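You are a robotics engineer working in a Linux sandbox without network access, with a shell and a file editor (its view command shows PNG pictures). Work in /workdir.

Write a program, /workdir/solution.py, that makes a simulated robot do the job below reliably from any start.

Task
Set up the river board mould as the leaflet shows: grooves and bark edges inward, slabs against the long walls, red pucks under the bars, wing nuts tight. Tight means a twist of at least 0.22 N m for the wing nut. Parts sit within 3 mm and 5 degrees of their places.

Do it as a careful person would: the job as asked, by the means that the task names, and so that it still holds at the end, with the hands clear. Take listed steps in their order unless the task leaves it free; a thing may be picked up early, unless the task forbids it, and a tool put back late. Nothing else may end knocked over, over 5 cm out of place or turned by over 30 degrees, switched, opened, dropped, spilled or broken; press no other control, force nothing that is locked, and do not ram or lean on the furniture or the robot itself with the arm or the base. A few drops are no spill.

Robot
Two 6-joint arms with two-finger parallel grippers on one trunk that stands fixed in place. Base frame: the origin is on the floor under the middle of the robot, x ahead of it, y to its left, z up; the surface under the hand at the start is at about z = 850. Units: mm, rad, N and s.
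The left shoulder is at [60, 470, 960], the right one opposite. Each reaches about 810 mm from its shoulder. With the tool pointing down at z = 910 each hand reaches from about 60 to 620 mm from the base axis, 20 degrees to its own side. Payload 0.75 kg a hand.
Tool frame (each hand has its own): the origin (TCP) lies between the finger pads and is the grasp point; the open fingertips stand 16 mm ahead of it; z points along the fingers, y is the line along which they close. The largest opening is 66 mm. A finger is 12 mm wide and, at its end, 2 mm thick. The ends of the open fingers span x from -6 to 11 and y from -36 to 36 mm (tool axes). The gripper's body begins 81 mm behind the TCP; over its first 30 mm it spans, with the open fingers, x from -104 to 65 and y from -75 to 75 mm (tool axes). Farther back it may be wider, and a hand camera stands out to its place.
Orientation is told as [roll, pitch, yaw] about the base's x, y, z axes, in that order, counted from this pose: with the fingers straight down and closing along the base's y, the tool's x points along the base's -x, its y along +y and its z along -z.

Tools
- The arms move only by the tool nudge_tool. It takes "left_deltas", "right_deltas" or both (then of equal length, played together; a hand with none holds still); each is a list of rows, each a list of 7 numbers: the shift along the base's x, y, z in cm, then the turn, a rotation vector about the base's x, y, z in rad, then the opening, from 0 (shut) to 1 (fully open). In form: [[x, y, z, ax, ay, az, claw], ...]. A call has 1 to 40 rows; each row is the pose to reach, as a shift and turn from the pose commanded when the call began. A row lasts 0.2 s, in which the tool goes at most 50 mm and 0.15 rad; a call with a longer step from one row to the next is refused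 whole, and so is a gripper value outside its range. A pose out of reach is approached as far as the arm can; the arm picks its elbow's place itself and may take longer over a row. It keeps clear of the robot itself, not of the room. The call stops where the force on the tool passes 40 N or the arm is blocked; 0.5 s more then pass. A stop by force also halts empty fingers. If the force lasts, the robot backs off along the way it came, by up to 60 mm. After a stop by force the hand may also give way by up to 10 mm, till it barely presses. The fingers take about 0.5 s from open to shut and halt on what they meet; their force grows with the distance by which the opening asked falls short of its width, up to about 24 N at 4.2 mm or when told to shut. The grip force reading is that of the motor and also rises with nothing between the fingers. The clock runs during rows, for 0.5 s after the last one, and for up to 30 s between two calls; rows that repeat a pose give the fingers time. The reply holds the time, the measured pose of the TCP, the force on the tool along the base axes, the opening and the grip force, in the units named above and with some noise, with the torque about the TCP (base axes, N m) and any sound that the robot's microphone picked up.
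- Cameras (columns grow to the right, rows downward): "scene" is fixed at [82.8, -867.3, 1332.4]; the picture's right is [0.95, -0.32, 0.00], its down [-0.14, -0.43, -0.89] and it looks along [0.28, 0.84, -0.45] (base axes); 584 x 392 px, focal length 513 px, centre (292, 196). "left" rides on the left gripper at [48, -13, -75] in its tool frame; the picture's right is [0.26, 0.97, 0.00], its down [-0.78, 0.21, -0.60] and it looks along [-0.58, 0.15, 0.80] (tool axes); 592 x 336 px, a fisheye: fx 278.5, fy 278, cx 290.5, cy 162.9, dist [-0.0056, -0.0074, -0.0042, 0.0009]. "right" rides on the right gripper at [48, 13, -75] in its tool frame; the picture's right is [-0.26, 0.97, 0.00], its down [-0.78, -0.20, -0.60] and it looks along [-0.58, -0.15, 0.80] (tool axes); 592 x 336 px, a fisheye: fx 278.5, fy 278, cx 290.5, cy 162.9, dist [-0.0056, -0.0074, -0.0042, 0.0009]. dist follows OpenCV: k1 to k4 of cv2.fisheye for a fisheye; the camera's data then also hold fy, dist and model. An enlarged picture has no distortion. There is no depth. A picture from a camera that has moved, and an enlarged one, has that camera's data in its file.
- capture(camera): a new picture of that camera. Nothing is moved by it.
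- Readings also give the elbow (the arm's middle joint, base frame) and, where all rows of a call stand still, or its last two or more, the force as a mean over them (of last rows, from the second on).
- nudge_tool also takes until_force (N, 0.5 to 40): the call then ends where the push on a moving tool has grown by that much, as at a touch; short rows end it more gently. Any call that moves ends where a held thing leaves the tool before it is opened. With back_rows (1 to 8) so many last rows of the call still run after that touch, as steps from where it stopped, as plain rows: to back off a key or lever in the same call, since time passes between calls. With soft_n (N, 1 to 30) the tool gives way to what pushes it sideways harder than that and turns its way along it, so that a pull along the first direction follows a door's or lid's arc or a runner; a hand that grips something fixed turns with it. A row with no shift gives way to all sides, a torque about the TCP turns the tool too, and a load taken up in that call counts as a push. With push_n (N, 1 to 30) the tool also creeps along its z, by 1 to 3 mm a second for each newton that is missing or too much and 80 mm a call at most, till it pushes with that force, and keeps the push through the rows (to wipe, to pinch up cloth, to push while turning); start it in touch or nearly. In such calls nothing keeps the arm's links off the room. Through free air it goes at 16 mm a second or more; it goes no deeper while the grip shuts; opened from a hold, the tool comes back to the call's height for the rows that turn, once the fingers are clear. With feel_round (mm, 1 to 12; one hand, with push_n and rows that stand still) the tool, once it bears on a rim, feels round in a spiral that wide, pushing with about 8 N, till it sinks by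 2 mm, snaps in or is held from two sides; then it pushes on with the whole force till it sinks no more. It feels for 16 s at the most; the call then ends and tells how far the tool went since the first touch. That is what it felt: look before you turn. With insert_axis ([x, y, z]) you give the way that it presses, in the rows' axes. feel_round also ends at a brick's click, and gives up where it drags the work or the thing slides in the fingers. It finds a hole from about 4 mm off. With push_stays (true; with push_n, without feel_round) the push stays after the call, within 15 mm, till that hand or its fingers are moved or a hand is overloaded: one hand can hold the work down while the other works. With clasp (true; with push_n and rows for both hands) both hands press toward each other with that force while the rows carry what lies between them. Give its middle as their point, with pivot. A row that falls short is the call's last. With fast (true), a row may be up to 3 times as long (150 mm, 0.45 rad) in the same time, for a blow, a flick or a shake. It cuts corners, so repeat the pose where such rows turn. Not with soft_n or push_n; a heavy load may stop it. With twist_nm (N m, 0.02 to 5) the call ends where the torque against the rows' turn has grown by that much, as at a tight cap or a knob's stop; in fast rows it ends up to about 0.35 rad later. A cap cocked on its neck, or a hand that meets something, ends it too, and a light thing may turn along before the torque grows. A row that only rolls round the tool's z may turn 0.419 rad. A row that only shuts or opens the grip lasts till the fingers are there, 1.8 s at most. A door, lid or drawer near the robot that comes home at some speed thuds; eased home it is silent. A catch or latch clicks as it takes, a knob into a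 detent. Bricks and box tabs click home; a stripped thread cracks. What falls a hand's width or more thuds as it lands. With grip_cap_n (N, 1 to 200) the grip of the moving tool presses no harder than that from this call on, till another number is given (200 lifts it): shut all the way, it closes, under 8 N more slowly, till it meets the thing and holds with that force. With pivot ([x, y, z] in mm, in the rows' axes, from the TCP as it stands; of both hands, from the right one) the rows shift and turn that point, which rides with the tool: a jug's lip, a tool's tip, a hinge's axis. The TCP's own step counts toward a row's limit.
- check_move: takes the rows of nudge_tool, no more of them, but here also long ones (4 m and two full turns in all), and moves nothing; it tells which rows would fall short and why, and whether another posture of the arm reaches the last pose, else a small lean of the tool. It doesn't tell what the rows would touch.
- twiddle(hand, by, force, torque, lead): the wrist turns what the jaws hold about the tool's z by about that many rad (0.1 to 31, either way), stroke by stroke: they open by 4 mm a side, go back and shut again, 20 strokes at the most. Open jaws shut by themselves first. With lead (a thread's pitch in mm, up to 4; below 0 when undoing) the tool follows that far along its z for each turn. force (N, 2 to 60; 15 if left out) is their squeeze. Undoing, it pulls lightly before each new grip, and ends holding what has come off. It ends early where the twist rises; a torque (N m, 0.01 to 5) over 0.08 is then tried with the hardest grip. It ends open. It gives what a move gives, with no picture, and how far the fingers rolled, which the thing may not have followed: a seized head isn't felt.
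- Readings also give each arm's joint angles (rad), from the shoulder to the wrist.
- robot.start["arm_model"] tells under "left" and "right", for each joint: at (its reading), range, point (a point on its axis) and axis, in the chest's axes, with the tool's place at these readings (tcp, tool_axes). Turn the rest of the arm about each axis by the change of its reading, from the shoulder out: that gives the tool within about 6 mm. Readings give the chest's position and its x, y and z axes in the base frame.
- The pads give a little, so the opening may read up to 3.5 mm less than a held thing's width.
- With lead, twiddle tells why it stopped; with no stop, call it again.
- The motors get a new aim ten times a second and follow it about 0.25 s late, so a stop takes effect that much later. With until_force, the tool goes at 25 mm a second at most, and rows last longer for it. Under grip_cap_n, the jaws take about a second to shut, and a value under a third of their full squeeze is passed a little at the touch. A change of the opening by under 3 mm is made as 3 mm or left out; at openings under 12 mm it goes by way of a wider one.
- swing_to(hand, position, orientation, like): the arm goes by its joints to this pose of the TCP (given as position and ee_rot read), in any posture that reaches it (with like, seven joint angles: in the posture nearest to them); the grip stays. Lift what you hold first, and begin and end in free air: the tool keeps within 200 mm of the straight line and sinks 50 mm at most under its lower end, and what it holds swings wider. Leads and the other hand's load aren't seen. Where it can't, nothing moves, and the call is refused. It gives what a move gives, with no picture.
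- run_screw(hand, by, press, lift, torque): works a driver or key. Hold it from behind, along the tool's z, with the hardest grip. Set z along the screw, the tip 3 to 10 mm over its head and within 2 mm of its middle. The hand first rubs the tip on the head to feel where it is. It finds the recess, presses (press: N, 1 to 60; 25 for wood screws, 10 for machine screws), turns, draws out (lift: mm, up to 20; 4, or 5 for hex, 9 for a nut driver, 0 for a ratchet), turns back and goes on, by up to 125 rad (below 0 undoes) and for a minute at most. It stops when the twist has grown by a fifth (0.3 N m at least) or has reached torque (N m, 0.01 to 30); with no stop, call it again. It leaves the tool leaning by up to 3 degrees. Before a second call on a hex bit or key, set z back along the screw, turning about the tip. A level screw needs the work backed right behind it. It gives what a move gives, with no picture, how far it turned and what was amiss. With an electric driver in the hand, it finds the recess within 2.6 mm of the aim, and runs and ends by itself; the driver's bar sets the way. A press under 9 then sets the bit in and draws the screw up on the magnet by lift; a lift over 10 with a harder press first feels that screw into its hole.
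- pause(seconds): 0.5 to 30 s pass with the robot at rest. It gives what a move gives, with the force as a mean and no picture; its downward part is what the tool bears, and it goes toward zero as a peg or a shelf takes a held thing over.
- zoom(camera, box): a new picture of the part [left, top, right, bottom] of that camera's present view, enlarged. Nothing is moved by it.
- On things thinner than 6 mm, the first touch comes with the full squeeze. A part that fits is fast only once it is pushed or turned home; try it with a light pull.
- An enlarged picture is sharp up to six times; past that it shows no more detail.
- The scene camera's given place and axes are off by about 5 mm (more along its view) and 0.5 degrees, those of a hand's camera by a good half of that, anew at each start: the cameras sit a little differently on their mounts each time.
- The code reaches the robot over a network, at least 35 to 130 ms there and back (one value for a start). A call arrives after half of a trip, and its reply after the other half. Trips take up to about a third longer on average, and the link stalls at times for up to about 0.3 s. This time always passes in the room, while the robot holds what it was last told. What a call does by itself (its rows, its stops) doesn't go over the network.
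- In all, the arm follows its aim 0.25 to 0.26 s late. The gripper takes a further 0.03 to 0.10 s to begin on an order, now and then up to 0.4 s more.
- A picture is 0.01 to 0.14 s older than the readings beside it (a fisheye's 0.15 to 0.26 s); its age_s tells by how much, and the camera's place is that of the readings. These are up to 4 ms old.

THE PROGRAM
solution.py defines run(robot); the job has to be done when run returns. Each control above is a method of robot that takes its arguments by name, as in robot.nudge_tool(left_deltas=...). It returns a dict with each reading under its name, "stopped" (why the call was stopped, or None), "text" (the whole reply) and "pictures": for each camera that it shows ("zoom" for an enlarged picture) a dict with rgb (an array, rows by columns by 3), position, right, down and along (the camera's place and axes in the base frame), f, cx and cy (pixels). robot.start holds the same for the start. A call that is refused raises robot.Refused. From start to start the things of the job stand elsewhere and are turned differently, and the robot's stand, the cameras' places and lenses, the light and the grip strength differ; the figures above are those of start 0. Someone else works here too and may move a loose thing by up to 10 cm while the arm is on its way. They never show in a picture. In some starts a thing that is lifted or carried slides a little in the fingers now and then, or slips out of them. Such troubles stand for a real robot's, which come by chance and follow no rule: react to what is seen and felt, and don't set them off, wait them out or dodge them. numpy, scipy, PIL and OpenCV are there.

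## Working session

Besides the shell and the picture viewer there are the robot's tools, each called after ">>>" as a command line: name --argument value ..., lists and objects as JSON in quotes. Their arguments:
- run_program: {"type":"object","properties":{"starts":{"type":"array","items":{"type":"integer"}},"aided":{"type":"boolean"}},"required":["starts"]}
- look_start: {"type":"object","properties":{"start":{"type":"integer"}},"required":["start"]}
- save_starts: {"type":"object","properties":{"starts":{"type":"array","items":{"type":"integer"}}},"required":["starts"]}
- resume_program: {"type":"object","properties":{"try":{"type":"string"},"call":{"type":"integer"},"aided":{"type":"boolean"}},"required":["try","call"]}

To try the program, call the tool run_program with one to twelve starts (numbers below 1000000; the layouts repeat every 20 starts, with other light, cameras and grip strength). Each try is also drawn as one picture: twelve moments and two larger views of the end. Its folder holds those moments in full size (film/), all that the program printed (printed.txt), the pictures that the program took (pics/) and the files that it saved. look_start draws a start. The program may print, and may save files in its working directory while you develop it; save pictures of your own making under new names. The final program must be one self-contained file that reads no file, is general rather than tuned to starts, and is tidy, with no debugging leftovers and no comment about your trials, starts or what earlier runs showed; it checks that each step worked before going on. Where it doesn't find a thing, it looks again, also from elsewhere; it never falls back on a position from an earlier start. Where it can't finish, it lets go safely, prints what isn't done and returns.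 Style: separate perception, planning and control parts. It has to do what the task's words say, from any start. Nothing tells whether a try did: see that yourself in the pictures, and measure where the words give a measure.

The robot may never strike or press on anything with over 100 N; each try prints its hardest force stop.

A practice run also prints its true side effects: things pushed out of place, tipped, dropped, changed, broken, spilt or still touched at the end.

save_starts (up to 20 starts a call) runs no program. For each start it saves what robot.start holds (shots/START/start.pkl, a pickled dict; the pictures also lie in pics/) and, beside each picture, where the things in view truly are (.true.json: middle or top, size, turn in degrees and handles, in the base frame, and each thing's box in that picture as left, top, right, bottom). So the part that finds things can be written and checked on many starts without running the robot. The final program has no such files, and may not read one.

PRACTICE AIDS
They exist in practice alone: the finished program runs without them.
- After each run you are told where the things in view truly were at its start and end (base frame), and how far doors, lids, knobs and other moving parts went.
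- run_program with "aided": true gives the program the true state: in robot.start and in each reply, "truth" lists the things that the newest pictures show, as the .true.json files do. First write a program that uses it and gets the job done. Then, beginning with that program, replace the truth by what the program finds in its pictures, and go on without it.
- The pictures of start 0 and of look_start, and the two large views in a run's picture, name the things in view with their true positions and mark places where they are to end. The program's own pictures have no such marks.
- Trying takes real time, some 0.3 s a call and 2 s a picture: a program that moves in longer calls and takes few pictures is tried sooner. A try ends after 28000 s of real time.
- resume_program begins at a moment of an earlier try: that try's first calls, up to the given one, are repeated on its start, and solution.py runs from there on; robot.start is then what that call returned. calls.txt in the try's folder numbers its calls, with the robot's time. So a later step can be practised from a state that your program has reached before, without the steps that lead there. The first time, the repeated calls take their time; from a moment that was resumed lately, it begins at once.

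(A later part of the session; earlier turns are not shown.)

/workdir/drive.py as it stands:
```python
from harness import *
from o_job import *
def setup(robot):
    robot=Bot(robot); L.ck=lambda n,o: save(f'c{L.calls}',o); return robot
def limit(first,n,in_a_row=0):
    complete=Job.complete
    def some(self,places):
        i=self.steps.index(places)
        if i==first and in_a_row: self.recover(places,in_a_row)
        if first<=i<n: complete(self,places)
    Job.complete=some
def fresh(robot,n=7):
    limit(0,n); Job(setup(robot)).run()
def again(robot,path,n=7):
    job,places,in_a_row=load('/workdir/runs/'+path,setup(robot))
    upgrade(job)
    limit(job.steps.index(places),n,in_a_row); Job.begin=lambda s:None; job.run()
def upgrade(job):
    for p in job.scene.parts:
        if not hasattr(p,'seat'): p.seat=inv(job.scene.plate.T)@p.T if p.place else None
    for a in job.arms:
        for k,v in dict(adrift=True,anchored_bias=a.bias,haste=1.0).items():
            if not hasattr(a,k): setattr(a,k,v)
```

```bash
cd /workdir; cat src/c_parts.py src/m_refind.py; ls runs | tail -20
```

```text
from b_shapes import *
# ======================================================================================
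# The kit. In the mould's frame the origin is the middle of the plate's top, x runs along
# the long walls and y points away from the robot. A part's origin is the middle of its foot.
# ======================================================================================

ANY, DARK, WHITE, METAL, MIRROR, RED, HOLE, WALNUT, ASH, BARK = range(10)

TABLE_Z, BOARD_THICKNESS, PLATE_HEIGHT = 850.0, 12.0, 17.0
BOARD = ((-490.0, 490.0), (-110.0, 240.0))
PEGS, PEG_STEPS = [(395.0, y) for y in (-60, 10, 80, 150)], [(8.0, 8.0), (3.5, 12.0)]
PLATE = (340.0, 210.0, 15.0)
STUD_X, STUD_Y, STUD_TOP, STUD_RADIUS = 80.0, 87.5, 74.0, 3.9
LONG_WALL = (340.0, 25.0, 40.0)
GROOVE = (139.5, 160.5, 6.5)
END_WALL = (162.0, 20.0, 40.0)
SLAB_LENGTH, SLAB_HEIGHT, SLAB_BACK = 278.0, 25.0, 23.5
ASH_WIDTHS = [55.6, 56.4, 56.5, 54.5, 50.3, 46.9, 43.9, 43.6, 44.1, 44.5, 43.8,
              41.5, 39.1, 38.6, 40.3, 43.2, 46.2, 49.5, 52.3, 52.3, 50.5]
WALNUT_WIDTHS = [39.8, 43.5, 46.9, 50.1, 51.9, 51.6, 50.6, 50.8, 52.0, 53.6, 54.5,
                 53.2, 49.7, 46.5, 43.1, 40.3, 39.6, 40.7, 41.9, 41.7, 40.5]
BAR = (209.6, 27.6, 16.0)
PUCK_RADIUS, PUCK_HEIGHT, PUCK_Y = 14.9, 14.0, 53.5
WASHER_RADIUS, WASHER_HEIGHT = 11.85, 2.0
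HUB_RADIUS, HUB_HEIGHT, WING_THICKNESS = 8.0, 11.7, 3.3
WING = [(7.0, 1.4), (12.5, 2.8), (20.35, 12.1), (20.2, 20.4), (12.5, 20.3), (7.0, 10.5)]


def plate_shape(size=PLATE, top=STUD_TOP, sx=STUD_X, sy=STUD_Y, radius=STUD_RADIUS, face=2.85, inset=0.3):
    shape = Shape(5.0)
    length, width, height = size
    shape.prism(rectangle(length, width), -height, -inset, DARK, uprights=False)
    shape.solids.append(Solid(extruded(rectangle(length, width), -height, -inset)))
    for x, y in itertools.product((-sx, sx), (-sy, sy)):
        shape.shaft((x, y), radius, 10, top - 20, ANY)
        shape.shaft((x, y), radius, top - 18, top - 1.5, METAL)
        shape.rim((x, y, top), face, 1, ANY, count=20)
        shape.cylinder((x, y), radius, 0, top - 1)
    return shape


def long_wall_shape(size=LONG_WALL, groove=GROOVE, hole=4.45, sx=STUD_X):
    """The grooves are on the +y side."""
    shape = Shape(4.0)
    (x, y), height, (a, b, depth) = (size[0] / 2, size[1] / 2), size[2], groove
    shape.prism([(-x, -y), (x, -y), (x, y), (b, y), (b, y - depth), (a, y - depth), (a, y),
                 (-a, y), (-a, y - depth), (-b, y - depth), (-b, y), (-x, y)], 0, height, WHITE)
    for side in (-1, 1):
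        shape.rim((side * sx, 0, height), hole, 1, HOLE, hole=True, count=20)
    for xs, ys in (((-x, x), (-y, y - depth)), ((-a, a), (0, y)), ((b, x), (0, y)), ((-x, -b), (0, y))):
        shape.solids.append(Solid(box_corners(xs, ys, (0, height))))
    return shape


def block_shape(size, look):
    shape = Shape(3.0)
    shape.prism(rectangle(*size[:2]), 0, size[2], look)
    shape.solids.append(Solid(extruded(rectangle(*size[:2]), 0, size[2])))
    return shape


def bar_shape(size=BAR, hole=4.9, sy=STUD_Y):
    shape = block_shape(size, METAL)
    for side in (-1, 1):
        shape.rim((side * sy, 0, size[2]), hole, 1, HOLE, hole=True, count=20)
    return shape


def slab_shape(widths, length=SLAB_LENGTH, height=SLAB_HEIGHT):
    """The sawn edge is at y = -SLAB_BACK and the bark on the +y side."""
    shape = Shape(3.5, flaw=0.7)
    bark = np.c_[np.linspace(-length / 2, length / 2, len(widths)), np.array(widths) - SLAB_BACK]
    shape.prism(np.vstack([bark[[0, -1]] * [1, 0] - [0, SLAB_BACK], bark[::-1]]), 0, height, ANY)
    for i in range(0, len(bark) - 1, 4):
        piece = bark[i:i + 5]
        shape.solids.append(Solid(extruded(np.vstack([piece, piece[[0, -1]] * [1, 0] - [0, SLAB_BACK]]), 0, height)))
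    return shape


def disc_shape(radius, height, look, bore=None):
    shape = Shape(2.0)
    shape.rim((0, 0, height), radius, 1, look, count=40)
    shape.rim((0, 0, 0), radius, -1, look, count=40)
    if bore:
        shape.rim((0, 0, height), bore, 1, HOLE, hole=True, count=20)
    else:
        shape.shaft((0, 0), radius, 0, height, look)
    shape.cylinder((0, 0), radius, 0, height)
    return shape


def nut_shape(radius=HUB_RADIUS, height=HUB_HEIGHT, wing=WING, thickness=WING_THICKNESS, bore=4.9):
    """The wings lie along x."""
    shape = Shape(1.2, shiny=True)
    shape.rim((0, 0, height), radius, 1, METAL, count=32)
    shape.rim((0, 0, height), bore, 1, ANY, hole=True, count=20)
    shape.rim((0, 0, 0), radius, -1, METAL, count=32)
    shape.cylinder((0, 0), radius, 0, height)
    for turn in (0, np.pi):
        frame = pose(R=rot_z(turn) @ rot(EX * np.pi / 2))
        shape.prism(wing, -thickness / 2, thickness / 2, METAL, frame, skip=(len(wing) - 1,))
        shape.solids.append(Solid(apply(frame, extruded(np.array(wing), -thickness / 2, thickness / 2))))
    return shape


UPRIGHT, ON_SIDE = np.eye(3), rot(EX * np.pi / 2)


class Kind:
    """A sort of part. It is sought with its foot at the given heights over the board, and its
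    shape repeats after a turn by period about its z."""

    def __init__(self, name, shape, look, count, mass, period, heights=(0,), rests=(UPRIGHT,)):
        self.name, self.shape, self.look, self.count, self.mass = name, shape, look, count, mass
        self.period, self.heights, self.rests = period, heights, rests

    def resting(self, R, z):
        """The pose in which the part, turned by R, stands on the level z with its middle at x = y = 0."""
        return pose([*-(R @ self.shape.centre)[:2], z - (self.shape.corners @ R[2]).min()], R)


BASE_PLATE = Kind('plate', plate_shape(), DARK, 1, 0, np.pi)
LONG = Kind('long wall', long_wall_shape(), WHITE, 2, 0.32, 2 * np.pi)
END = Kind('end wall', block_shape(END_WALL, WHITE), WHITE, 2, 0.12, np.pi, (0, -BOARD_THICKNESS / 2, -BOARD_THICKNESS),
           (UPRIGHT, ON_SIDE))
ASH_SLAB = Kind('ash slab', slab_shape(ASH_WIDTHS), ASH, 1, 0.22, 2 * np.pi)
WALNUT_SLAB = Kind('walnut slab', slab_shape(WALNUT_WIDTHS), WALNUT, 1, 0.21, 2 * np.pi)
SLABS = (ASH_SLAB, WALNUT_SLAB)
PUCK = Kind('puck', disc_shape(PUCK_RADIUS, PUCK_HEIGHT, RED), RED, 4, 0.01, 0)
CLAMP = Kind('bar', bar_shape(), METAL, 2, 0.25, np.pi)
WASHER = Kind('washer', disc_shape(WASHER_RADIUS, WASHER_HEIGHT, METAL, 4.4), MIRROR, 4, 0.006, 0, (8, 0))
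NUT = Kind('wing nut', nut_shape(), MIRROR, 4, 0.025, np.pi, rests=(UPRIGHT, ON_SIDE))
LONG_PARTS = (LONG, CLAMP, *SLABS)


def is_upset(kind, T):
    """Whether a long part has fallen on its side, so that no grip can take it to its place."""
    return kind in LONG_PARTS and abs(T[2, 1]) > 0.7


# The gripper, in the tool's frame. A finger is a wedge that touches with its tip.
TIP = np.array([3.8, 0.0, 16.0])
FULL_OPENING = 66.0
GRIPPER_BODY = [box_corners((-30, 24), (-77, 77), (-108, -80)), box_corners((-42, 18), (-24, 24), (-160, -100)),
                np.vstack([box_corners((-115, -68), (-24, 24), (-135, -102)), box_corners((-60, -30), (-24, 24), (-155, -125))]),
                box_corners((-28, 28), (-38, 38), (-230, -150))]
CAMERA_BODY = box_corners((20, 67), (-28, 28), (-100, -70))


@functools.lru_cache(maxsize=None)
def gripper_shape(opening):
    shape = Shape(1.5)
    for side in (-1, 1):
        def points(rows):
            return np.array([(x, side * (opening / 2 + y), z) for x, y, z in rows])

        tip = points([(8.8, -0.15, 16), (-1.25, -0.15, 16), (8.8, 1.8, 16), (-1.25, 1.8, 16)])
        root = points([(17.7, 4.3, -29), (-17.35, 4.3, -29), (17.7, 21.55, -29), (-17.35, 21.55, -29)])
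        inner, outer = unit([0, -side * 45, -4.45]), unit([0, side * 45, 19.75])
        shape.line(tip[0], tip[1], inner, EZ, DARK)
        shape.line(tip[1], root[1], inner, unit([-45, 0, 16.1]), DARK)
        shape.line(tip[2], root[2], unit([45, 0, 8.9]), outer, DARK)
        knuckle = points([(x, y, z) for x, z in ((17.7, -29), (-17.35, -29), (27, -47), (27, -57), (-30, -55),
                                                 (18, -82), (-26, -82)) for y in (4.3, 27)])
        shape.solids += [Solid(np.vstack([tip, root])), Solid(knuckle)]
    shape.solids += [Solid(corners) for corners in GRIPPER_BODY]
    return shape
from l_work import *
# ======================================================================================
# Control 4: looking for parts that have gone astray
# ======================================================================================


SURE_SUPPORT = 0.75


def best_of(results):
    """Of pairs of a support and a body, the one that is best borne out."""
    return max(results, key=lambda result: result[0], default=(0, None))


class Finder:
    def __init__(self, worker):
        self.worker, self.scene, self.plate = worker, worker.scene, worker.plate
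        self.best_supports = {}

    def look(self, target, distance, yaw, arm=None):
        """A wide picture of a point, by the given arm or else by the nearer one."""
        arm = arm or min(self.worker.arms.values(), key=lambda arm: norm(arm.chain.shoulder - target) + 80 * arm.parked)
        goals = viewpoints(arm.hand, target, distance, yaw * DEG)
        if not goals:
            return []
        self.worker.travel(arm, goals[0], FULL_OPENING)
        shot = self.worker.glance(arm)
        for part, support in self.worker.supports.items():
            self.best_supports[part] = max(support, self.best_supports.get(part, 0))
        return [shot]

    def strays(self):
        """The loose parts that the looks since the last call should have shown, and didn't."""
        supports, self.best_supports = self.best_supports, {}
        return self.worker.missed(supports)

    def relocate(self, shots):
        """Seek the mould anew: by a long wall that stands on it, or else by the bare plate."""
        walls = [part for part in self.scene.parts if part.kind is LONG and part.place]
        region = np.c_[circle(160, 16, self.plate.at[:2]), np.zeros(16)]
        poses = [body.T @ pose(R=rot_z(turn)) @ inv(wall.seat) for wall in walls[:1] for turn in (0, np.pi)
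                 for body in seek(LONG, shots, region, [self.plate.at[2]], [], 2)] or [find_plate(shots, self.plate.at[2])[1]]
        poses = [T @ pose(R=rot_z(np.pi * (T[:3, 0] @ self.plate.T[:3, 0] < 0))) for T in poses]
        self.scene.move_plate(min(poses, key=lambda T: norm(T[:3, 3] - self.plate.at)))

    def check_mould(self):
        """Look the mould over, as it may have been pushed. Returns whether it was found."""
        shots = []
        for size, yaw, least in ((4, 0, 0.6), (8, 80, 0.6), (8, -50, 0.55), (12, 30, 0.5), (12, -80, 0.45), (8, 0, 0.45)):
            self.worker.jostled(size)
            shots += self.look(self.plate.at, 300, yaw)
            trace('   mould', round(self.worker.mould_support(), 2))
            if self.worker.mould_support() > least:
                self.worker.mould_checked = True
                return True
            if len(shots) > 1 and self.worker.mould_support() < 0.4:
                self.relocate([shot.refresh() for shot in shots])
        return False

    def levels(self, kind, region):
        """The heights that a part may lie on within a region."""
        board = self.scene.board[2, 3] + BOARD_TOP
        low, high = region.min(0), region.max(0)
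        heights = self.worker.relief().at(box_corners(np.linspace(low[0], high[0], 40), np.linspace(low[1], high[1], 40), (0,)))
        mould = [self.plate.at[2] + z for z in (0, SLAB_HEIGHT, LONG_WALL[2], BAR_TOP, TABLE_TOP)]
        return [board + h for h in kind.heights] + [z for z in mould if (np.abs(heights - z) < 1.5).mean() > 0.004]

    def take_in(self, body, lost, shots):
        """Put a body that was found in the place of a part that was lost."""
        part = add_found(self.scene, lost.kind, body.T, lost.T)
        part.setbacks = lost.setbacks
        trace('   found', part.name, part.at, heading(part.T[:3, 0]) / DEG, part.T[:3, 2])
        for shot in shots:
            fit = self.worker.fitted(shot, part)[0]
            if fit.support()[0] > 0.45:
                self.scene.accept(fit)
        return part

    def where_it_fell(self, kind, T, shots):
        """The poses that a part may have come to after a fall from T, and how well the shots bear them out."""
        relief, random, results = self.worker.relief(), np.random.default_rng(0), []
        for scatter in np.linspace(0, 1, 24):
            step = random.normal(size=6) * scatter * [10, 10, 0, 0, 0, 8 / kind.shape.radius]
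            rolled = turned(T, rot(T[:3, 0] * random.choice([0, 0, 0, 1, -1]) * np.pi / 2), apply(T, kind.shape.centre))
            results.append(tried(kind, fallen(kind, stepped(rolled, step), relief), shots, self.scene.parts, 3))
        return [(support, body) for support, body in results if apart(body, self.scene.parts)]

    def where_it_shows(self, kind, region, shots):
        """The poses within a region in which the shots may show a part, and how well they bear them out."""
        relief, others, results = self.worker.relief(), list(self.scene.parts), []

        def borne(T):
            points = apply(T, kind.shape.cloud)
            return relief.rise(points, 3) > -5 and relief.at(points).min() < points[:, 2].min() + 8

        for upset in (False, True)[:1 + (kind in LONG_PARTS)]:
            if best_of(results)[0] < SURE_SUPPORT:
                bodies = seek(kind, shots, region, self.levels(kind, region), others, 2, 0.35, borne, upset)
                results += [(tried(kind, body.T, shots, others, 1)[0], body) for body in bodies]
                for body in bodies:
                    if upset:
                        poses = [turned(body.T, rot_z(yaw), apply(body.T, kind.shape.centre)) for yaw in (0, np.pi)]
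                        results += [tried(kind, fallen(kind, T, relief), shots, others, 1) for T in poses]
                    elif best_of(results)[0] < SURE_SUPPORT:
                        results += self.where_it_fell(kind, body.T, shots)
        return [(support, body) for support, body in results if apart(body, others)]

    def where_it_belongs(self, kind, places, shots, poses=()):
        """The poses that a part may have in the places, and any others given, and how well the shots bear them out."""
        poses = [*poses, *(T for place in places for T in place.poses(self.plate.T)[:12 if kind is NUT else 1])]
        results = [tried(kind, T, shots, self.scene.parts, 0.5) for T in poses]
        return [(support + 0.1, body) for support, body in results]

    def refind(self, lost, vacant, leniency=0.0):
        """Look for a part round where it was last known to be. Returns it, if it is found."""
        kind, centre = lost.kind, apply(lost.T, lost.shape.centre)
        self.scene.remove(lost)
        centre[2] = self.worker.relief().at(centre) + 10
        region = np.c_[circle(135, 16, centre[:2]), np.zeros(16)]
        near = [place for place in vacant if place.kind is kind and norm((self.plate.T @ place.T - lost.T)[:2, 3]) < 45]
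        shots, distance, seats = [], 330 if kind.shape.big else 260, lost.T @ slips(lost) if lost.place else []
        for looks, least in (([(0, 0, 0), (0, 0, 80)], 0.7), ([(60, 70, 0), (-70, 60, -70), (-60, -70, 0), (70, -60, 70)], 0.55)):
            shots += [shot for x, y, yaw in looks for shot in self.look(centre + [x, y, 0], distance, yaw)]
            shots = [shot.refresh() for shot in shots]
            results = self.where_it_belongs(kind, near, shots, seats)
            if best_of(results)[0] < SURE_SUPPORT + 0.15:
                results += self.where_it_shows(kind, region, shots)
            if best_of(results)[0] < SURE_SUPPORT:
                results += self.where_it_fell(kind, lost.T, shots)
            support, body = best_of(results)
            trace('   refind', sorted(round(r[0], 2) for r in results)[-6:])
            if support > least - leniency:
                return self.take_in(body, lost, shots)
        return None

    def sweep(self, vacant, attempt):
        """Look over the mould and the whole board for a part that the vacant places lack. Returns it,
        if it is found and a closer look bears it out."""
        kind, region = vacant[0].kind, apply(self.scene.board, box_corners((-720, 560), (-112, 260), (0,)))
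        shots = [shot for yaw in (0, 80) for shot in self.look(self.plate.at, 280, yaw - 25 * attempt)]
        for arm, least in zip(reversed(self.worker.arms.values()), (0.7, 0.55 - 0.08 * attempt)):
            for x, y, distance, yaw in BOARD_LOOKS[arm.hand.name]:
                target = apply(self.scene.board, (x + 30 * attempt, y - 25 * attempt, 0))
                shots += self.look(target, distance - 40, yaw + 25 * attempt, arm)
            shots = [shot.refresh() for shot in shots]
            support, body = best_of(self.where_it_belongs(kind, vacant, shots) + self.where_it_shows(kind, region, shots))
            trace('   sweep', round(support, 2))
            leniency = 0 if kind.shape.big else 0.08 * attempt
            found = support > least and self.refind(add_found(self.scene, kind, body.T), vacant, leniency)
            if found:
                return found
        return None
047_start4
047_start6
047_start9
048_start112
049_start112
050_start112
051_start0
052_start0
053_start120
053_start121
053_start122
053_start123
053_start124
053_start125
053_start126
053_start127
053_start128
053_start129
053_start130
053_start131
```

```bash
cd /workdir; cp solution.py tmp/built_053_check.py; cmp tmp/built_053.py solution.py; cat tmp/stub.py; cat src/i_plan.py
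```

```text
import sys; sys.path.insert(0,"/workdir")
from drive import *
def run(robot): fresh(robot,7)
from h_space import *
# ======================================================================================
# Planning 2: where each part belongs, and the grasps and stopovers that take it there
# ======================================================================================

FLIPPED, ON_END = rot(EX * np.pi), rot(EY * np.pi / 2)
SLAB_Y = STUD_Y - LONG_WALL[1] / 2 - SLAB_BACK
SLAB_GAP, SLAB_PLAY = 23.0, 1.5
BAR_TOP = LONG_WALL[2] + BAR[2]
NUT_START = STUD_TOP - 9.0
SHOULDER_TORQUE = 11.95


def alike(kind, T, period=None):
    """The poses in which a part looks the same as at T."""
    turns = [rot_z(yaw) for yaw in np.arange(0, 2 * np.pi - 0.01, period or kind.period or 15 * DEG)]
    if kind in (END, CLAMP):
        turns += [R @ FLIPPED for R in turns]
    return T[..., None, :, :] @ np.array([turned(np.eye(4), R, kind.shape.centre * EZ) for R in turns])


class Place:
    """Where a part belongs in the mould's frame. It is set down at the offset from there, straight
    down from the height entry."""

    def __init__(self, kind, position, yaw, entry, offset=(0, 0, 0)):
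        self.kind, self.T, self.entry, self.offset = kind, pose(position, rot_z(yaw)), entry, np.array(offset, float)
        self.retouches = 0

    def poses(self, mould):
        """All poses that the part may be set down in."""
        return alike(self.kind, mould @ shifted(self.T, self.offset), 15 * DEG if self.kind is NUT else None)


def leaflet():
    """The places to fill, step by step."""
    sides, corners = (-1, 1), list(itertools.product((-1, 1), (1, -1)))
    return [[Place(LONG, (0, y * STUD_Y, 0), np.pi * (y > 0), STUD_TOP) for y in sides],
            [Place(END, (x * (GROOVE[0] + GROOVE[1]) / 2, 0, 0), np.pi / 2, LONG_WALL[2]) for x in sides],
            [Place(kind, (0, y * SLAB_Y, 0), np.pi * (y > 0), END_WALL[2], (0, -y * SLAB_GAP, 0))
             for kind, y in ((WALNUT_SLAB, -1), (ASH_SLAB, 1))],
            [Place(PUCK, (x * STUD_X, y * PUCK_Y, SLAB_HEIGHT), 0, 10) for x, y in corners],
            [Place(CLAMP, (x * STUD_X, 0, LONG_WALL[2]), np.pi / 2, STUD_TOP - LONG_WALL[2]) for x in sides],
            [Place(WASHER, (x * STUD_X, y * STUD_Y, BAR_TOP), 0, STUD_TOP - BAR_TOP) for x, y in corners],
            [Place(NUT, (x * STUD_X, y * STUD_Y, BAR_TOP + WASHER_HEIGHT), 0, STUD_TOP - NUT_START,
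                   (0, 0, NUT_START - BAR_TOP - WASHER_HEIGHT)) for x, y in corners]]


def misplacement(mould, part, place):
    """The step from a place to a part's pose, in the mould's axes. Turns that don't show are left out,
    and a slab that lies between the end walls is no farther along than they let it."""
    poses = alike(part.kind, place.T)
    steps = np.array([step_between(T, inv(mould) @ part.T) for T in poses])
    step = steps[np.linalg.norm(steps[:, 3:], axis=1).argmin()]
    if part.kind in SLABS and abs(step[0]) < 6 and abs(step[2]) < 3:
        step[0] = np.clip(step[0], -SLAB_PLAY, SLAB_PLAY)
    return step * [1, 1, 1, 1, 1, part.shape.big]


def pinches(kind):
    """The ways to pinch a part: the point between the pads, the line along which they close, the
    width there, and how far the fingertips reach past the point."""
    if kind is LONG:
        return [((x, 0, 28), EY, LONG_WALL[1], 8) for x in range(-60, 61, 15)] \
            + [((0, y, LONG_WALL[2] / 2), EZ, LONG_WALL[2], 4) for y in (-4, 4)]
    if kind is END:
        return [((x, 0, 20), axis, width, 4) for x in (-55, -25, 0, 25, 55)
                for axis, width in ((EY, END_WALL[1]), (EZ, END_WALL[2]))]
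    if kind in SLABS:
        widths = ASH_WIDTHS if kind is ASH_SLAB else WALNUT_WIDTHS
        xs = np.linspace(-SLAB_LENGTH / 2, SLAB_LENGTH / 2, len(widths))
        return [((xs[i], widths[i] / 2 - SLAB_BACK, 17), EY, widths[i], 5) for i in range(5, len(widths) - 5)
                if abs(widths[i + 1] - widths[i - 1]) < 3] \
            + [((0, y - SLAB_BACK, SLAB_HEIGHT / 2), EZ, SLAB_HEIGHT, 4) for y in (9, widths[len(widths) // 2] - 9)]
    if kind is CLAMP:
        return [((x, 0, 8), EY, BAR[1], 4) for x in range(0, 46, 15)] + [((0, y, 8), EZ, BAR[2], 4) for y in (-6, 6)]
    if kind is NUT:
        return [((0, 0, 6.5), EY, 2 * HUB_RADIUS, 3.5), ((0, 0, 16), EX, 2 * WING[2][0], 4),
                ((0, 0, HUB_HEIGHT / 2), EZ, HUB_HEIGHT, 3.5)]
    if kind is PUCK:
        return [((0, 0, PUCK_HEIGHT / 2), EY, 2 * PUCK_RADIUS, 3.5)]
    return [((0, 0, WASHER_HEIGHT / 2), EY, 2 * WASHER_RADIUS, sink) for sink in (3.5, 6.5)]


@functools.lru_cache(maxsize=None)
class Grasps:
    """The tool's poses in a part's frame, with the point and width pinched and a cost for a less sure grip."""

    def __init__(self, kind):
        rows = []
        leans = range(-180, 180, 15) if kind is END else range(-60, 61, 5) if kind is NUT else range(-40, 41, 5)
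        for (point, closing, width, sink), side, lean in itertools.product(pinches(kind), (1, -1), leans):
            axial = kind is NUT and closing[2] > 0
            if side < 0 and not (kind.period == 2 * np.pi or kind is CLAMP or axial) or axial and abs(lean) > 15:
                continue
            z = rot(closing * lean * DEG) @ (-EZ if closing[2] == 0 else EY if point[1] < 0 else -EY)
            R = np.c_[np.cross(side * closing, z), side * closing, z]
            T = pose(point - R @ (TIP - [0.3, 0, sink]), R)
            body = apply(T, gripper_clouds(round(width))[1])
            if min(solid.distance(body).min() for solid in kind.shape.solids) > 4:
                twist = 2 * (kind.mass * point[0] / 16) ** 2 + (point[0] / 100) ** 2
                doubt = 3 * (kind is NUT and width > 20) + 4 * axial + 0.6 * (kind is WASHER and sink < 5)
                rows.append((T, point, width, twist + doubt))
        self.poses, self.points, self.widths, self.costs = map(np.array, zip(*rows))


def lean_cost(tool_z, tool_x, leeway=0):
    """Steep tools and steep views from the camera are preferred."""
    lean, sight = (np.arccos(np.clip(-v[..., 2], -1, 1)) for v in (tool_z, 0.9 * tool_z - 0.436 * tool_x))
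    return np.where(lean < (62 + 8 * leeway) * DEG, 2 * lean ** 2 + sight ** 2, np.inf)


def fitting(relief, kind, tools, openings, wedging, leeway):
    """How well open grippers fit in among the things: a cost, and how far each has to rise to clear the support."""
    costs, lifts = np.zeros(len(tools)), np.zeros(len(tools))
    openings = np.minimum(np.rint(openings), FULL_OPENING)
    for opening in np.unique(openings):
        some = openings == opening
        fingers, body = (apply(tools[some], cloud) for cloud in gripper_clouds(opening))
        lift = np.maximum(relief.rise(fingers, 1.5) + (0 if kind is WASHER else 2), 0)
        tight = 0.5 * (relief.rise(fingers, 3) > lift + 1) + 0.4 * (relief.rise(fingers, 6) > lift + 1) \
            + 1.0 * (relief.rise(body, 12) + 12 > lift)
        if wedging:
            wedged = np.maximum(relief.rise(apply(tools[some], blade_cloud(opening)), 1.5) + 2, 3)
            tight, lift = tight + 3 * (lift >= 6), np.where(lift < 6, lift, wedged)
        fits = (lift < (9 if kind is WASHER else 6) + 6 * leeway) & (relief.rise(body, 6 - 3 * leeway) + 5 - 5 * leeway < lift)
        costs[some] = np.where(fits, tight + 0.05 * lift, np.inf)
        lifts[some] = lift
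    return costs, lifts


def tool_costs(hand, relief, kind, tools, entry, openings, wedging=False, leeway=0):
    """What it costs a hand to come straight down from the height entry to each of the poses, and the rises.
    With leeway, the margins are used up that a plan keeps for a part that slides in the fingers."""
    costs, lifts = lean_cost(tools[:, :3, 2], tools[:, :3, 0], leeway), np.zeros(len(tools))
    costs[np.linalg.norm(hand.chain.wrist(tools), axis=1) > sum(hand.chain.lengths[1:3]) + 15] = np.inf
    some = np.isfinite(costs)
    if some.any():
        costs[some] += np.maximum(*(strain(hand.chain, hand.angles_for(lifted(tools[some], height)), leeway)
                                    for height in (0, entry)))
        some = np.isfinite(costs)
        tight, lifts[some] = fitting(relief, kind, tools[some], openings[some], wedging, leeway)
        costs[some] += tight
    return costs, lifts


class Options:
    """What each hand's grasps cost on a part, with the tool's poses and openings. Of the part's
    poses, the skews about its length and the gaps beside it, the best one counts."""

    def __init__(self, hands, relief, kind, poses, entry, gaps, skews=(0,), picking=False):
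        grasps, tried = Grasps(kind), []
        count = len(grasps.costs)
        for skew, (rank, gap) in itertools.product(skews, enumerate(gaps)):
            tools = (poses[:, None] @ turned(grasps.poses, rot(EX * skew), grasps.points)).reshape(-1, 4, 4)
            openings = np.tile(np.minimum(grasps.widths + 2 * gap + 45 * abs(skew), FULL_OPENING), len(poses))
            extra = np.where(np.abs(poses[:, 2, :3] @ grasps.poses[:, :3, 1].T) < 0.15, grasps.costs, np.inf).ravel() \
                + 15 * skew ** 2 + 1.5 * bool(skew) + 0.6 * rank
            tried.append((tools, openings, extra, np.full(len(extra), bool(skew))))
        tools, openings, extra, skewed = map(np.concatenate, zip(*tried))
        some, wedging, rows = np.isfinite(extra), picking and kind.shape.big, []
        for hand in hands:
            costs, lifts = extra.copy(), np.zeros(len(extra))
            more, lifts[some] = tool_costs(hand, relief, kind, tools[some], entry, openings[some], wedging)
            costs[some] += more + (picking and kind is WASHER) * 8 * (lifts[some] > 0) * (1 - tools[some, 2, 2] ** 2)
            best = costs.reshape(-1, count).argmin(0) * count + np.arange(count)
            chosen = poses[best // count % len(poses)]
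            rows.append((costs[best], lifted(tools[best], lifts[best]), openings[best], chosen, skewed[best]))
        self.costs, self.tools, self.openings, self.poses, self.skewed = map(np.concatenate, zip(*rows))


def least_costs(hands, kind, poses):
    """Lower bounds of the costs of all grasps, for each of many sets of poses."""
    grasps = Grasps(kind)
    xs, ys, zs = (np.einsum('paij,gj->pagi', poses[..., :3, :3], grasps.poses[:, :3, i]).astype(np.float32) for i in range(3))
    costs, bounds = np.where(np.abs(ys[..., 2]) < 0.15, grasps.costs + lean_cost(zs, xs), np.inf), []
    for hand in hands:
        wrists = apply(poses, apply(grasps.poses, [0, 0, -hand.chain.lengths[5]])) - hand.chain.shoulder
        spare = sum(hand.chain.lengths[1:3]) - np.linalg.norm(wrists, axis=-1)
        bounds.append((costs + np.where(spare > 3, 2 * np.maximum(1 - spare / 35, 0) ** 2, np.inf)).min(1))
    return np.hstack(bounds)


def tipping(kind, poses, side):
    """The poses on one long edge from which a part falls into the given ones. Its side +y or -y is the upper one."""
    corners = kind.shape.corners
    angle = 0.86 * np.arctan2(*np.ptp(corners, axis=0)[1:])
    return poses @ turned(np.eye(4), rot(EX * side * angle), EY * side * (side * corners[:, 1]).min())


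def stopovers(scene, part):
    """Poses in which a part can be put down for a while, on the board or on what is already in place.
    A part that is upset is stood on an edge, so that it falls upright."""
    kind, mould = part.kind, scene.plate.T
    relief = Relief(scene.board, [p for p in scene.parts if p is not part])
    support = Relief(scene.board, [p for p in scene.parts if p.place or p is scene.plate])
    rests, big = [UPRIGHT], kind.shape.big
    if abs(part.T[2, 1]) > 0.7:
        rests += {END: [ON_END], NUT: [ON_SIDE, ON_SIDE.T]}.get(kind, [])
    spots = box_corners((-330, -230, -110, -40, 0, 40, 110, 230, 280, 330), (-85, -47, 0, 47), (0,))
    grid = box_corners(np.linspace(-1, 1, 41 if big else 9), np.linspace(-1, 1, 9), (0,))
    yaws = np.arange(0, max(kind.period - 0.01, 0.01), 15 * DEG)
    frames = (mould @ pose(spots[:, None], axis_turns(2, yaws))).reshape(-1, 4, 4)
    outward = (grid[:, None, :2] * box_corners((-1, 1), (-1, 1), (0,))[:, :2]).min(-1)
    corners = (outward > 0.45) & (np.abs(grid[:, :1]) < 0.82) if big else outward > 0.9
    found = []
    for R in rests:
        footprints = apply(frames, grid * (np.ptp(kind.shape.corners @ R.T, axis=0) / 2 + (5 if R is UPRIGHT else 18)))
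        borne = support.at(footprints) > relief.at(footprints, 6).max(1)[:, None] - 0.9
        steady = (borne[..., None] & corners).any(1).all(1)
        found += [lifted(frame @ kind.resting(R, 0), np.median(support.at(points)[bears]) - frame[2, 3])
                  for frame, points, bears in zip(frames[steady], footprints[steady], borne[steady])]
    poses = np.array(found).reshape(-1, 4, 4)
    return tipping(kind, poses[poses[:, 2, 3] < mould[2, 3] + 2], np.sign(part.T[2, 1])) if is_upset(kind, part.T) else poses


class Move:
    """One hand picks a part up and puts it down in a place, or else at a stopover."""

    def __init__(self, part, hands, start, choice, place, stopover, cost):
        grasps = Grasps(part.kind)
        h, g = divmod(choice, len(grasps.costs))
        self.part, self.hand, self.place, self.stopover, self.cost = part, hands[h], place, stopover, cost
        self.opening, self.width = start.openings[choice], grasps.widths[g]
        self.grasp = inv(part.T) @ start.tools[choice]
        labels = inv(part.T) @ start.poses[choice]
        self.point, self.closing = apply(labels, grasps.points[g]), labels[:3, :3] @ grasps.poses[g, :3, 1]


def pick_options(hands, relief, part, askew):
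    """What the grasps cost on a part where it lies, up to askew degrees off square. After setbacks, others get their turn."""
    skews = np.arange(-askew, askew + 1, 8) * DEG
    options = Options(hands, relief, part.kind, alike(part.kind, part.T), 25, (7, 4, 3), skews, picking=True)
    options.costs += np.random.default_rng(part.setbacks).random(len(options.costs)) * max(part.setbacks - 1, 0)
    return options


def in_the_way(scene, place):
    """The loose parts that lie where a part has to come down into the place."""
    cloud = apply(scene.plate.T @ shifted(place.T, np.outer((0, 1), place.offset)), place.kind.shape.cloud).reshape(-1, 3)
    near = [part for part in scene.parts if not part.place and part is not scene.plate
            and norm((part.at - cloud.mean(0))[:2]) < part.shape.radius + place.kind.shape.radius + 30]
    return [part for part in near if Relief(scene.board, [part]).rise(cloud, 0) > 3]


class Planner:
    """Finds the first move of the cheapest way, by at most two stopovers, from a part's pose to one of the places."""

    STOPOVER, OUT_OF_TURN = 5.0, 10.0

    def __init__(self, scene, kind, places, askew):
        self.scene, self.mould, self.kind, self.hands, self.places = scene, scene.plate.T, kind, scene.hands, places
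        self.parts, self.askew = [p for p in scene.parts if p.kind is kind and not p.place], askew
        relief = Relief(scene.board, [p for p in scene.parts if p not in self.parts])
        self.ends = np.array([self._end_costs(relief, place) for place in places])
        self.hindrances = [set(in_the_way(scene, place)) for place in places]

    def _end_costs(self, relief, place):
        costs = Options(self.hands, relief, self.kind, place.poses(self.mould), place.entry + 8, (3,)).costs
        if self.kind is NUT:
            grasps = Grasps(NUT)
            costs += np.tile(np.where(grasps.widths < 20, 8 * np.arccos(-grasps.poses[:, 2, 2]) ** 2, np.inf), len(self.hands))
        return costs

    def _open_ends(self, part):
        """What the places cost for this part. One that lies in the way of a place goes first."""
        barred = np.array([bool(hindrances - {part}) for hindrances in self.hindrances])
        return self.ends + np.where(barred, np.inf, self.OUT_OF_TURN * barred.any())[:, None]

    def _direct(self, part, start):
        totals = self._open_ends(part) + np.where(start.skewed, np.inf, start.costs)
        place, choice = np.unravel_index(totals.argmin(), totals.shape)
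        return Move(part, self.hands, start, choice, self.places[place], None, totals.min())

    def _by_stopover(self, part, start, limit):
        """The best move to a stopover, if the whole way costs less than the limit. Stopovers are
        rated by lower bounds, and checked in full only when they are on the best way."""
        relief = Relief(self.scene.board, [p for p in self.scene.parts if p is not part])
        poses = alike(self.kind, stopovers(self.scene, part))
        costs, checked = least_costs(self.hands, self.kind, poses), np.zeros(len(poses), bool)
        last = self._open_ends(part).min(0)
        while len(poses):
            one = (costs + last).min(1) + self.STOPOVER
            onward = costs + one[:, None]
            two = (costs + onward.min(0)).min(1) + self.STOPOVER
            totals = (costs + start.costs).min(1) + np.minimum(one, two)
            first = totals.argmin()
            if totals[first] >= limit:
                break
            needed = [first] + [(onward + costs[first]).min(1).argmin()] * bool(two[first] < one[first])
            if checked[needed].all():
                return Move(part, self.hands, start, (costs[first] + start.costs).argmin(), None, poses[first, 0], totals[first])
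            for i in needed:
                if not checked[i]:
                    exact = Options(self.hands, relief, self.kind, poses[i], 25, (7,)).costs
                    costs[i], checked[i] = np.maximum(exact - 0.5, costs[i]), True
        return None

    def next_move(self):
        """The move to make next, or None if no part can be brought to a place."""
        relief, starts, best = Relief(self.scene.board, self.scene.parts), {}, None
        for part in sorted(self.parts, key=lambda part: norm(part.at - self.mould[:3, 3])):
            starts[part] = pick_options(self.hands, relief, part, self.askew)
            move = self._direct(part, starts[part])
            best = move if best is None or move.cost < best.cost else best
            if best.cost < self.ends.min() + 1.5:
                break
        for part, start in sorted(starts.items(), key=lambda item: item[1].costs.min()):
            if start.costs.min() + self.ends.min() + self.STOPOVER + 2 < best.cost:
                best = self._by_stopover(part, start, best.cost - 1) or best
        return best if best and np.isfinite(best.cost) else None


def plan_aside(scene, part, below):
    """A move that takes a part to any stopover lower than the given height, or None."""
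    poses, others = stopovers(scene, part), Relief(scene.board, [p for p in scene.parts if p is not part])
    poses = poses[apply(poses, part.shape.corners)[..., 2].min(1) < below]
    targets = alike(part.kind, poses).reshape(-1, 4, 4)
    for askew in (0, 40):
        start = pick_options(scene.hands, Relief(scene.board, scene.parts), part, askew)
        for choice in np.argsort(start.costs)[:min(np.isfinite(start.costs).sum(), 16)]:
            move = Move(part, scene.hands, start, choice, None, poses, start.costs[choice])
            openings = np.full(len(targets), move.width + 5)
            if np.isfinite(tool_costs(move.hand, others, part.kind, targets @ move.grasp, 15, openings, leeway=1)[0]).any():
                return move
    return None


def plan_move(scene, places):
    """The next move towards the places, or None. An upset part is righted first. Long walls may be taken
    a little askew, other parts only if need be. Failing all that, what lies in the way is taken off the mould."""
    kind, floor = places[0].kind, scene.plate.at[2]
    upset = [part for part in scene.parts if part.kind is kind and is_upset(kind, part.T)]
    moves = itertools.chain((plan_aside(scene, part, floor + 2) for part in upset),
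                            (Planner(scene, kind, places, askew).next_move() for askew in (24 * (kind is LONG), 40)),
                            (plan_aside(scene, part, floor - 2) for place in places for part in in_the_way(scene, place)))
    return next(filter(None, moves), None)


def plan_slide(hand, relief, most_torque):
    """The shift over the free board that brings the held part near enough for the shoulder to lift it."""
    lengths = np.arange(0, 121, 8.0)
    shifts = lengths[:, None, None] * np.array([level(angle) for angle in np.arange(24) * 15 * DEG])
    tools = shifted(hand.tool, shifts)
    angles = hand.angles_for(tools.reshape(-1, 4, 4)).reshape(*shifts.shape[:2], 6)
    excess = (hand.own_torques(angles) + hand.load_torques(angles))[..., 1] - most_torque
    if excess[0, 0] < 0:
        return np.zeros(3)
    rises = relief.rise(apply(tools, tool_cloud(hand)), 4.5)
    free = (rises < max(rises[0, 0], 0) + 4) & (strain(hand.chain, angles) <= strain(hand.chain, angles[0, 0]) + 1)
    costs = np.where(np.logical_and.accumulate(free), 500 * np.maximum(excess + 0.2, 0) + lengths[:, None], np.inf)
    return shifts.reshape(-1, 3)[costs.argmin()]


def best_release(hand, relief, poses, entry):
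    """Of the poses for the held part, the one that suits the hand best, and its cost."""
    tools = poses @ inv(hand.part.grip)
    costs = tool_costs(hand, relief, hand.part.kind, tools, entry, np.full(len(tools), hand.opening + 5), leeway=1)[0]
    return min(zip(poses, costs), key=lambda option: option[1], default=(None, np.inf))


def steep_poses(hand, point, leans):
    """Poses of the tool with its tip at a point, leaning towards the shoulder and rolled every way."""
    turns, leans = (a.ravel() for a in np.meshgrid(np.arange(-165, 166, 15) * DEG, leans))
    R = rot_z(heading(point - hand.chain.shoulder)) @ axis_turns(1, -leans) @ axis_turns(2, turns) @ TOOL_DOWN
    return pose(point - R @ TIP, R)


def plan_spill(hand, relief, board):
    """A pose of the tool low over the free board, tilted sideways so that a washer let go of falls flat."""
    spots = apply(board, box_corners((-280, 280), (0, 60), (BOARD_TOP + 17,)))
    tools = np.vstack([steep_poses(hand, spot, [30 * DEG]) for spot in spots])
    costs = tool_costs(hand, relief, WASHER, tools, 30, np.full(len(tools), 32.0))[0] - 20 * np.abs(tools[:, 2, 1])
    return tools[np.argmin(costs + 10 * (relief.at(apply(tools, TIP), 36) > relief.board_top + 1))]


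def slab_gaps(mould, slab):
    """How far the two ends of a slab's sawn edge are from its long wall."""
    ends = apply(inv(mould @ slab.place.T) @ slab.T, [(x * SLAB_LENGTH / 2, -SLAB_BACK, 0) for x in (-1, 1)])
    return ends[:, 1] + SLAB_BACK


def plan_push(hands, relief, mould, slab):
    """The hand, its pose in the river and the way to go, to push a slab against its long wall."""
    gaps, widths = slab_gaps(mould, slab), ASH_WIDTHS if slab.kind is ASH_SLAB else WALNUT_WIDTHS
    x = 70 * (gaps[1] - gaps[0]) / max(gaps.sum(), 1.0) + (-4 if slab.kind is ASH_SLAB else -2)
    bark = np.interp(x, np.linspace(-SLAB_LENGTH / 2, SLAB_LENGTH / 2, len(widths)), widths) - SLAB_BACK
    direction, options = -(mould @ slab.place.T)[:3, 1], []
    for hand, away in itertools.product(hands, (9, 13, 17)):
        tools = steep_poses(hand, apply(slab.T, (x, bark + away, SLAB_HEIGHT - 11)), np.arange(0, 41, 5) * DEG)
        costs, lifts = tool_costs(hand, relief, slab.kind, tools, 40, np.zeros(len(tools)))
        costs += strain(hand.chain, hand.angles_for(shifted(tools, direction * (gaps.mean() + away + 5)))) + 0.3 * lifts \
            + 0.5 * np.abs(np.sin(2 * np.arcsin(np.clip(tools[:, :3, 1] @ direction, -1, 1))))
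        options.append((costs.min(), hand, lifted(tools, lifts)[costs.argmin()], away))
    cost, hand, tool, away = min(options, key=lambda option: option[0])
    trace('   push plan', hand.name, cost, away, x, gaps)
    return (hand, tool, direction, np.interp(x, (-SLAB_LENGTH / 2, SLAB_LENGTH / 2), gaps), away) if np.isfinite(cost) else None


# How parts are led in. A row gives the shift along and across the part, the height of its lowest edge's middle over
# the entry, and the degrees by which its leading end and its leading side dip. The first row is the start, the others
# are steps from there. A level step ends at a touch.
STRAIGHT = [(0, 0, 3, 0, 0)]
INTO_GROOVES = [(-2.5, -3, 6, 1.5, 12), (0, 0, -12, 0, 0), (7, 0, 0, 0, 0), (0, 0, -2, -2, 0), (0, 6.5, 0, 0, 0),
                (0, 0, -7, 0.5, -7), (0, -0.5, -5, 0, -5)]
BETWEEN_WALLS = [(-4, 0, 10, 2.5, 0), (0, 0, -13, 0, 0), (9, 0, 0, 0, 0), (0, 0, -9, -2.5, 0), (-0.5, 0, -8, 0, 0)]
SPIRAL = [(r * np.cos(a), r * np.sin(a), 0) for r, a in zip(np.linspace(1.5, 4.5, 25), np.arange(25) * np.pi / 4)]


class Way:
    """How a kind of part goes into its place: the rows that lead it in, how closely it has to start,
    how far from its middle the points lie that have to meet the mould, its play once it is in, and
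    how far over its place it may be let go of."""

    def __init__(self, kind, rows, tolerance, reach, play, fall):
        self.kind, self.start, self.steps, self.fall = kind, np.array(rows[0], float), np.array(rows[1:], float), fall
        self.tolerance, self.play, self.keys = tolerance, play, np.array([[-reach, 0, 0], [reach, 0, 0]], float)

    def pose(self, T, row, ends=1, sides=1):
        """The part's pose at a row, where T is its pose at the entry."""
        along, size = T[:3, 0] * ends, np.ptp(self.kind.shape.corners, axis=0)
        across = np.cross(EZ, along) * sides
        edge = apply(T, self.kind.shape.centre) - EZ * size[2] / 2 + across * size[1] / 2
        x, y, z, pitch, roll = row
        return shifted(turned(T, rot(np.cross(EZ, along * pitch + across * roll) * DEG), edge), along * x + across * y + EZ * z)


WAYS = {way.kind: way for way in (
    Way(LONG, STRAIGHT, 0.9, STUD_X, 0.4, 3.5), Way(END, INTO_GROOVES, 1.4, END_WALL[0] / 2, 0.5, 3.5),
    *(Way(kind, BETWEEN_WALLS, 2.0, SLAB_LENGTH / 2, SLAB_PLAY, 3.5) for kind in SLABS),
    Way(PUCK, STRAIGHT, 0.9, 0, 1.2, 6), Way(CLAMP, STRAIGHT, 1.1, STUD_Y, 0.6, 3.5),
    Way(WASHER, STRAIGHT, 0.7, 0, 0.4, 8), Way(NUT, STRAIGHT, 0.7, 0, 0.3, 6))}
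```

```bash
cd /workdir; cp tmp/stub.py solution.py
```

```text
(no output)
```

>>> run_program --starts '[126]'

```text
start 126: the program ran to its end; ended at 1986 s after 1043 calls; force stops 0; side effects: none; picture: runs/055_start126/film.png
truly, at the start (base frame, mm): long mould wall middle [527.0, 60.0, 882.0], turned -96.0 degrees; end wall middle [433.0, 477.0, 882.0], turned -96.0 degrees; clamp bar middle [390.0, -149.0, 870.0], turned -96.0 degrees; long mould wall middle [586.0, 54.0, 882.0], turned 84.0 degrees; end wall middle [479.0, 610.0, 860.0], turned -94.0 degrees; clamp bar middle [384.0, -209.0, 870.0], turned -96.0 degrees; walnut slab middle [455.0, 300.0, 874.0], turned 174.0 degrees; ash slab middle [465.0, 391.0, 874.0], turned 174.0 degrees; pressure puck middle [283.0, -259.0, 869.0], turned -96.0 degrees; wide washer middle [278.0, -311.0, 871.0], turned -96.0 degrees; pressure puck middle [353.0, -266.0, 869.0], turned -96.0 degrees; wide washer middle [347.0, -318.0, 871.0], turned -96.0 degrees; pressure puck middle [422.0, -273.0, 869.0], turned -96.0 degrees; wide washer middle [417.0, -325.0, 871.0], turned -96.0 degrees; pressure puck middle [534.0, -277.0, 869.0], turned -113.0 degrees; wide washer middle [487.0, -333.0, 871.0], turned -96.0 degrees
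truly, at the end (base frame, mm): long mould wall middle [289.0, 86.0, 899.0], turned -96.0 degrees; end wall middle [390.0, 227.0, 899.0], turned 84.0 degrees; clamp bar middle [370.0, -3.0, 927.0], turned -96.0 degrees; long mould wall middle [465.0, 68.0, 899.0], turned 84.0 degrees; end wall middle [364.0, -73.0, 899.0], turned -96.0 degrees; clamp bar middle [384.0, 157.0, 927.0], turned -96.0 degrees; walnut slab middle [329.0, 83.0, 891.0], turned -96.0 degrees; ash slab middle [424.0, 71.0, 891.0], turned 84.0 degrees; pressure puck middle [423.0, -9.0, 911.0], turned 64.0 degrees; wide washer middle [456.0, -12.0, 936.0], turned 126.0 degrees; pressure puck middle [318.0, 3.0, 911.0], turned 40.0 degrees; wide washer middle [282.0, 5.0, 936.0], turned -153.0 degrees; pressure puck middle [331.0, 163.0, 911.0], turned -131.0 degrees; wide washer middle [298.0, 165.0, 936.0], turned 18.0 degrees; pressure puck middle [439.0, 150.0, 911.0], turned 17.0 degrees; wide washer middle [472.0, 147.0, 936.0], turned -147.0 degrees
Setback in step 3: lost sight of the end wall
The mould is set up.
```

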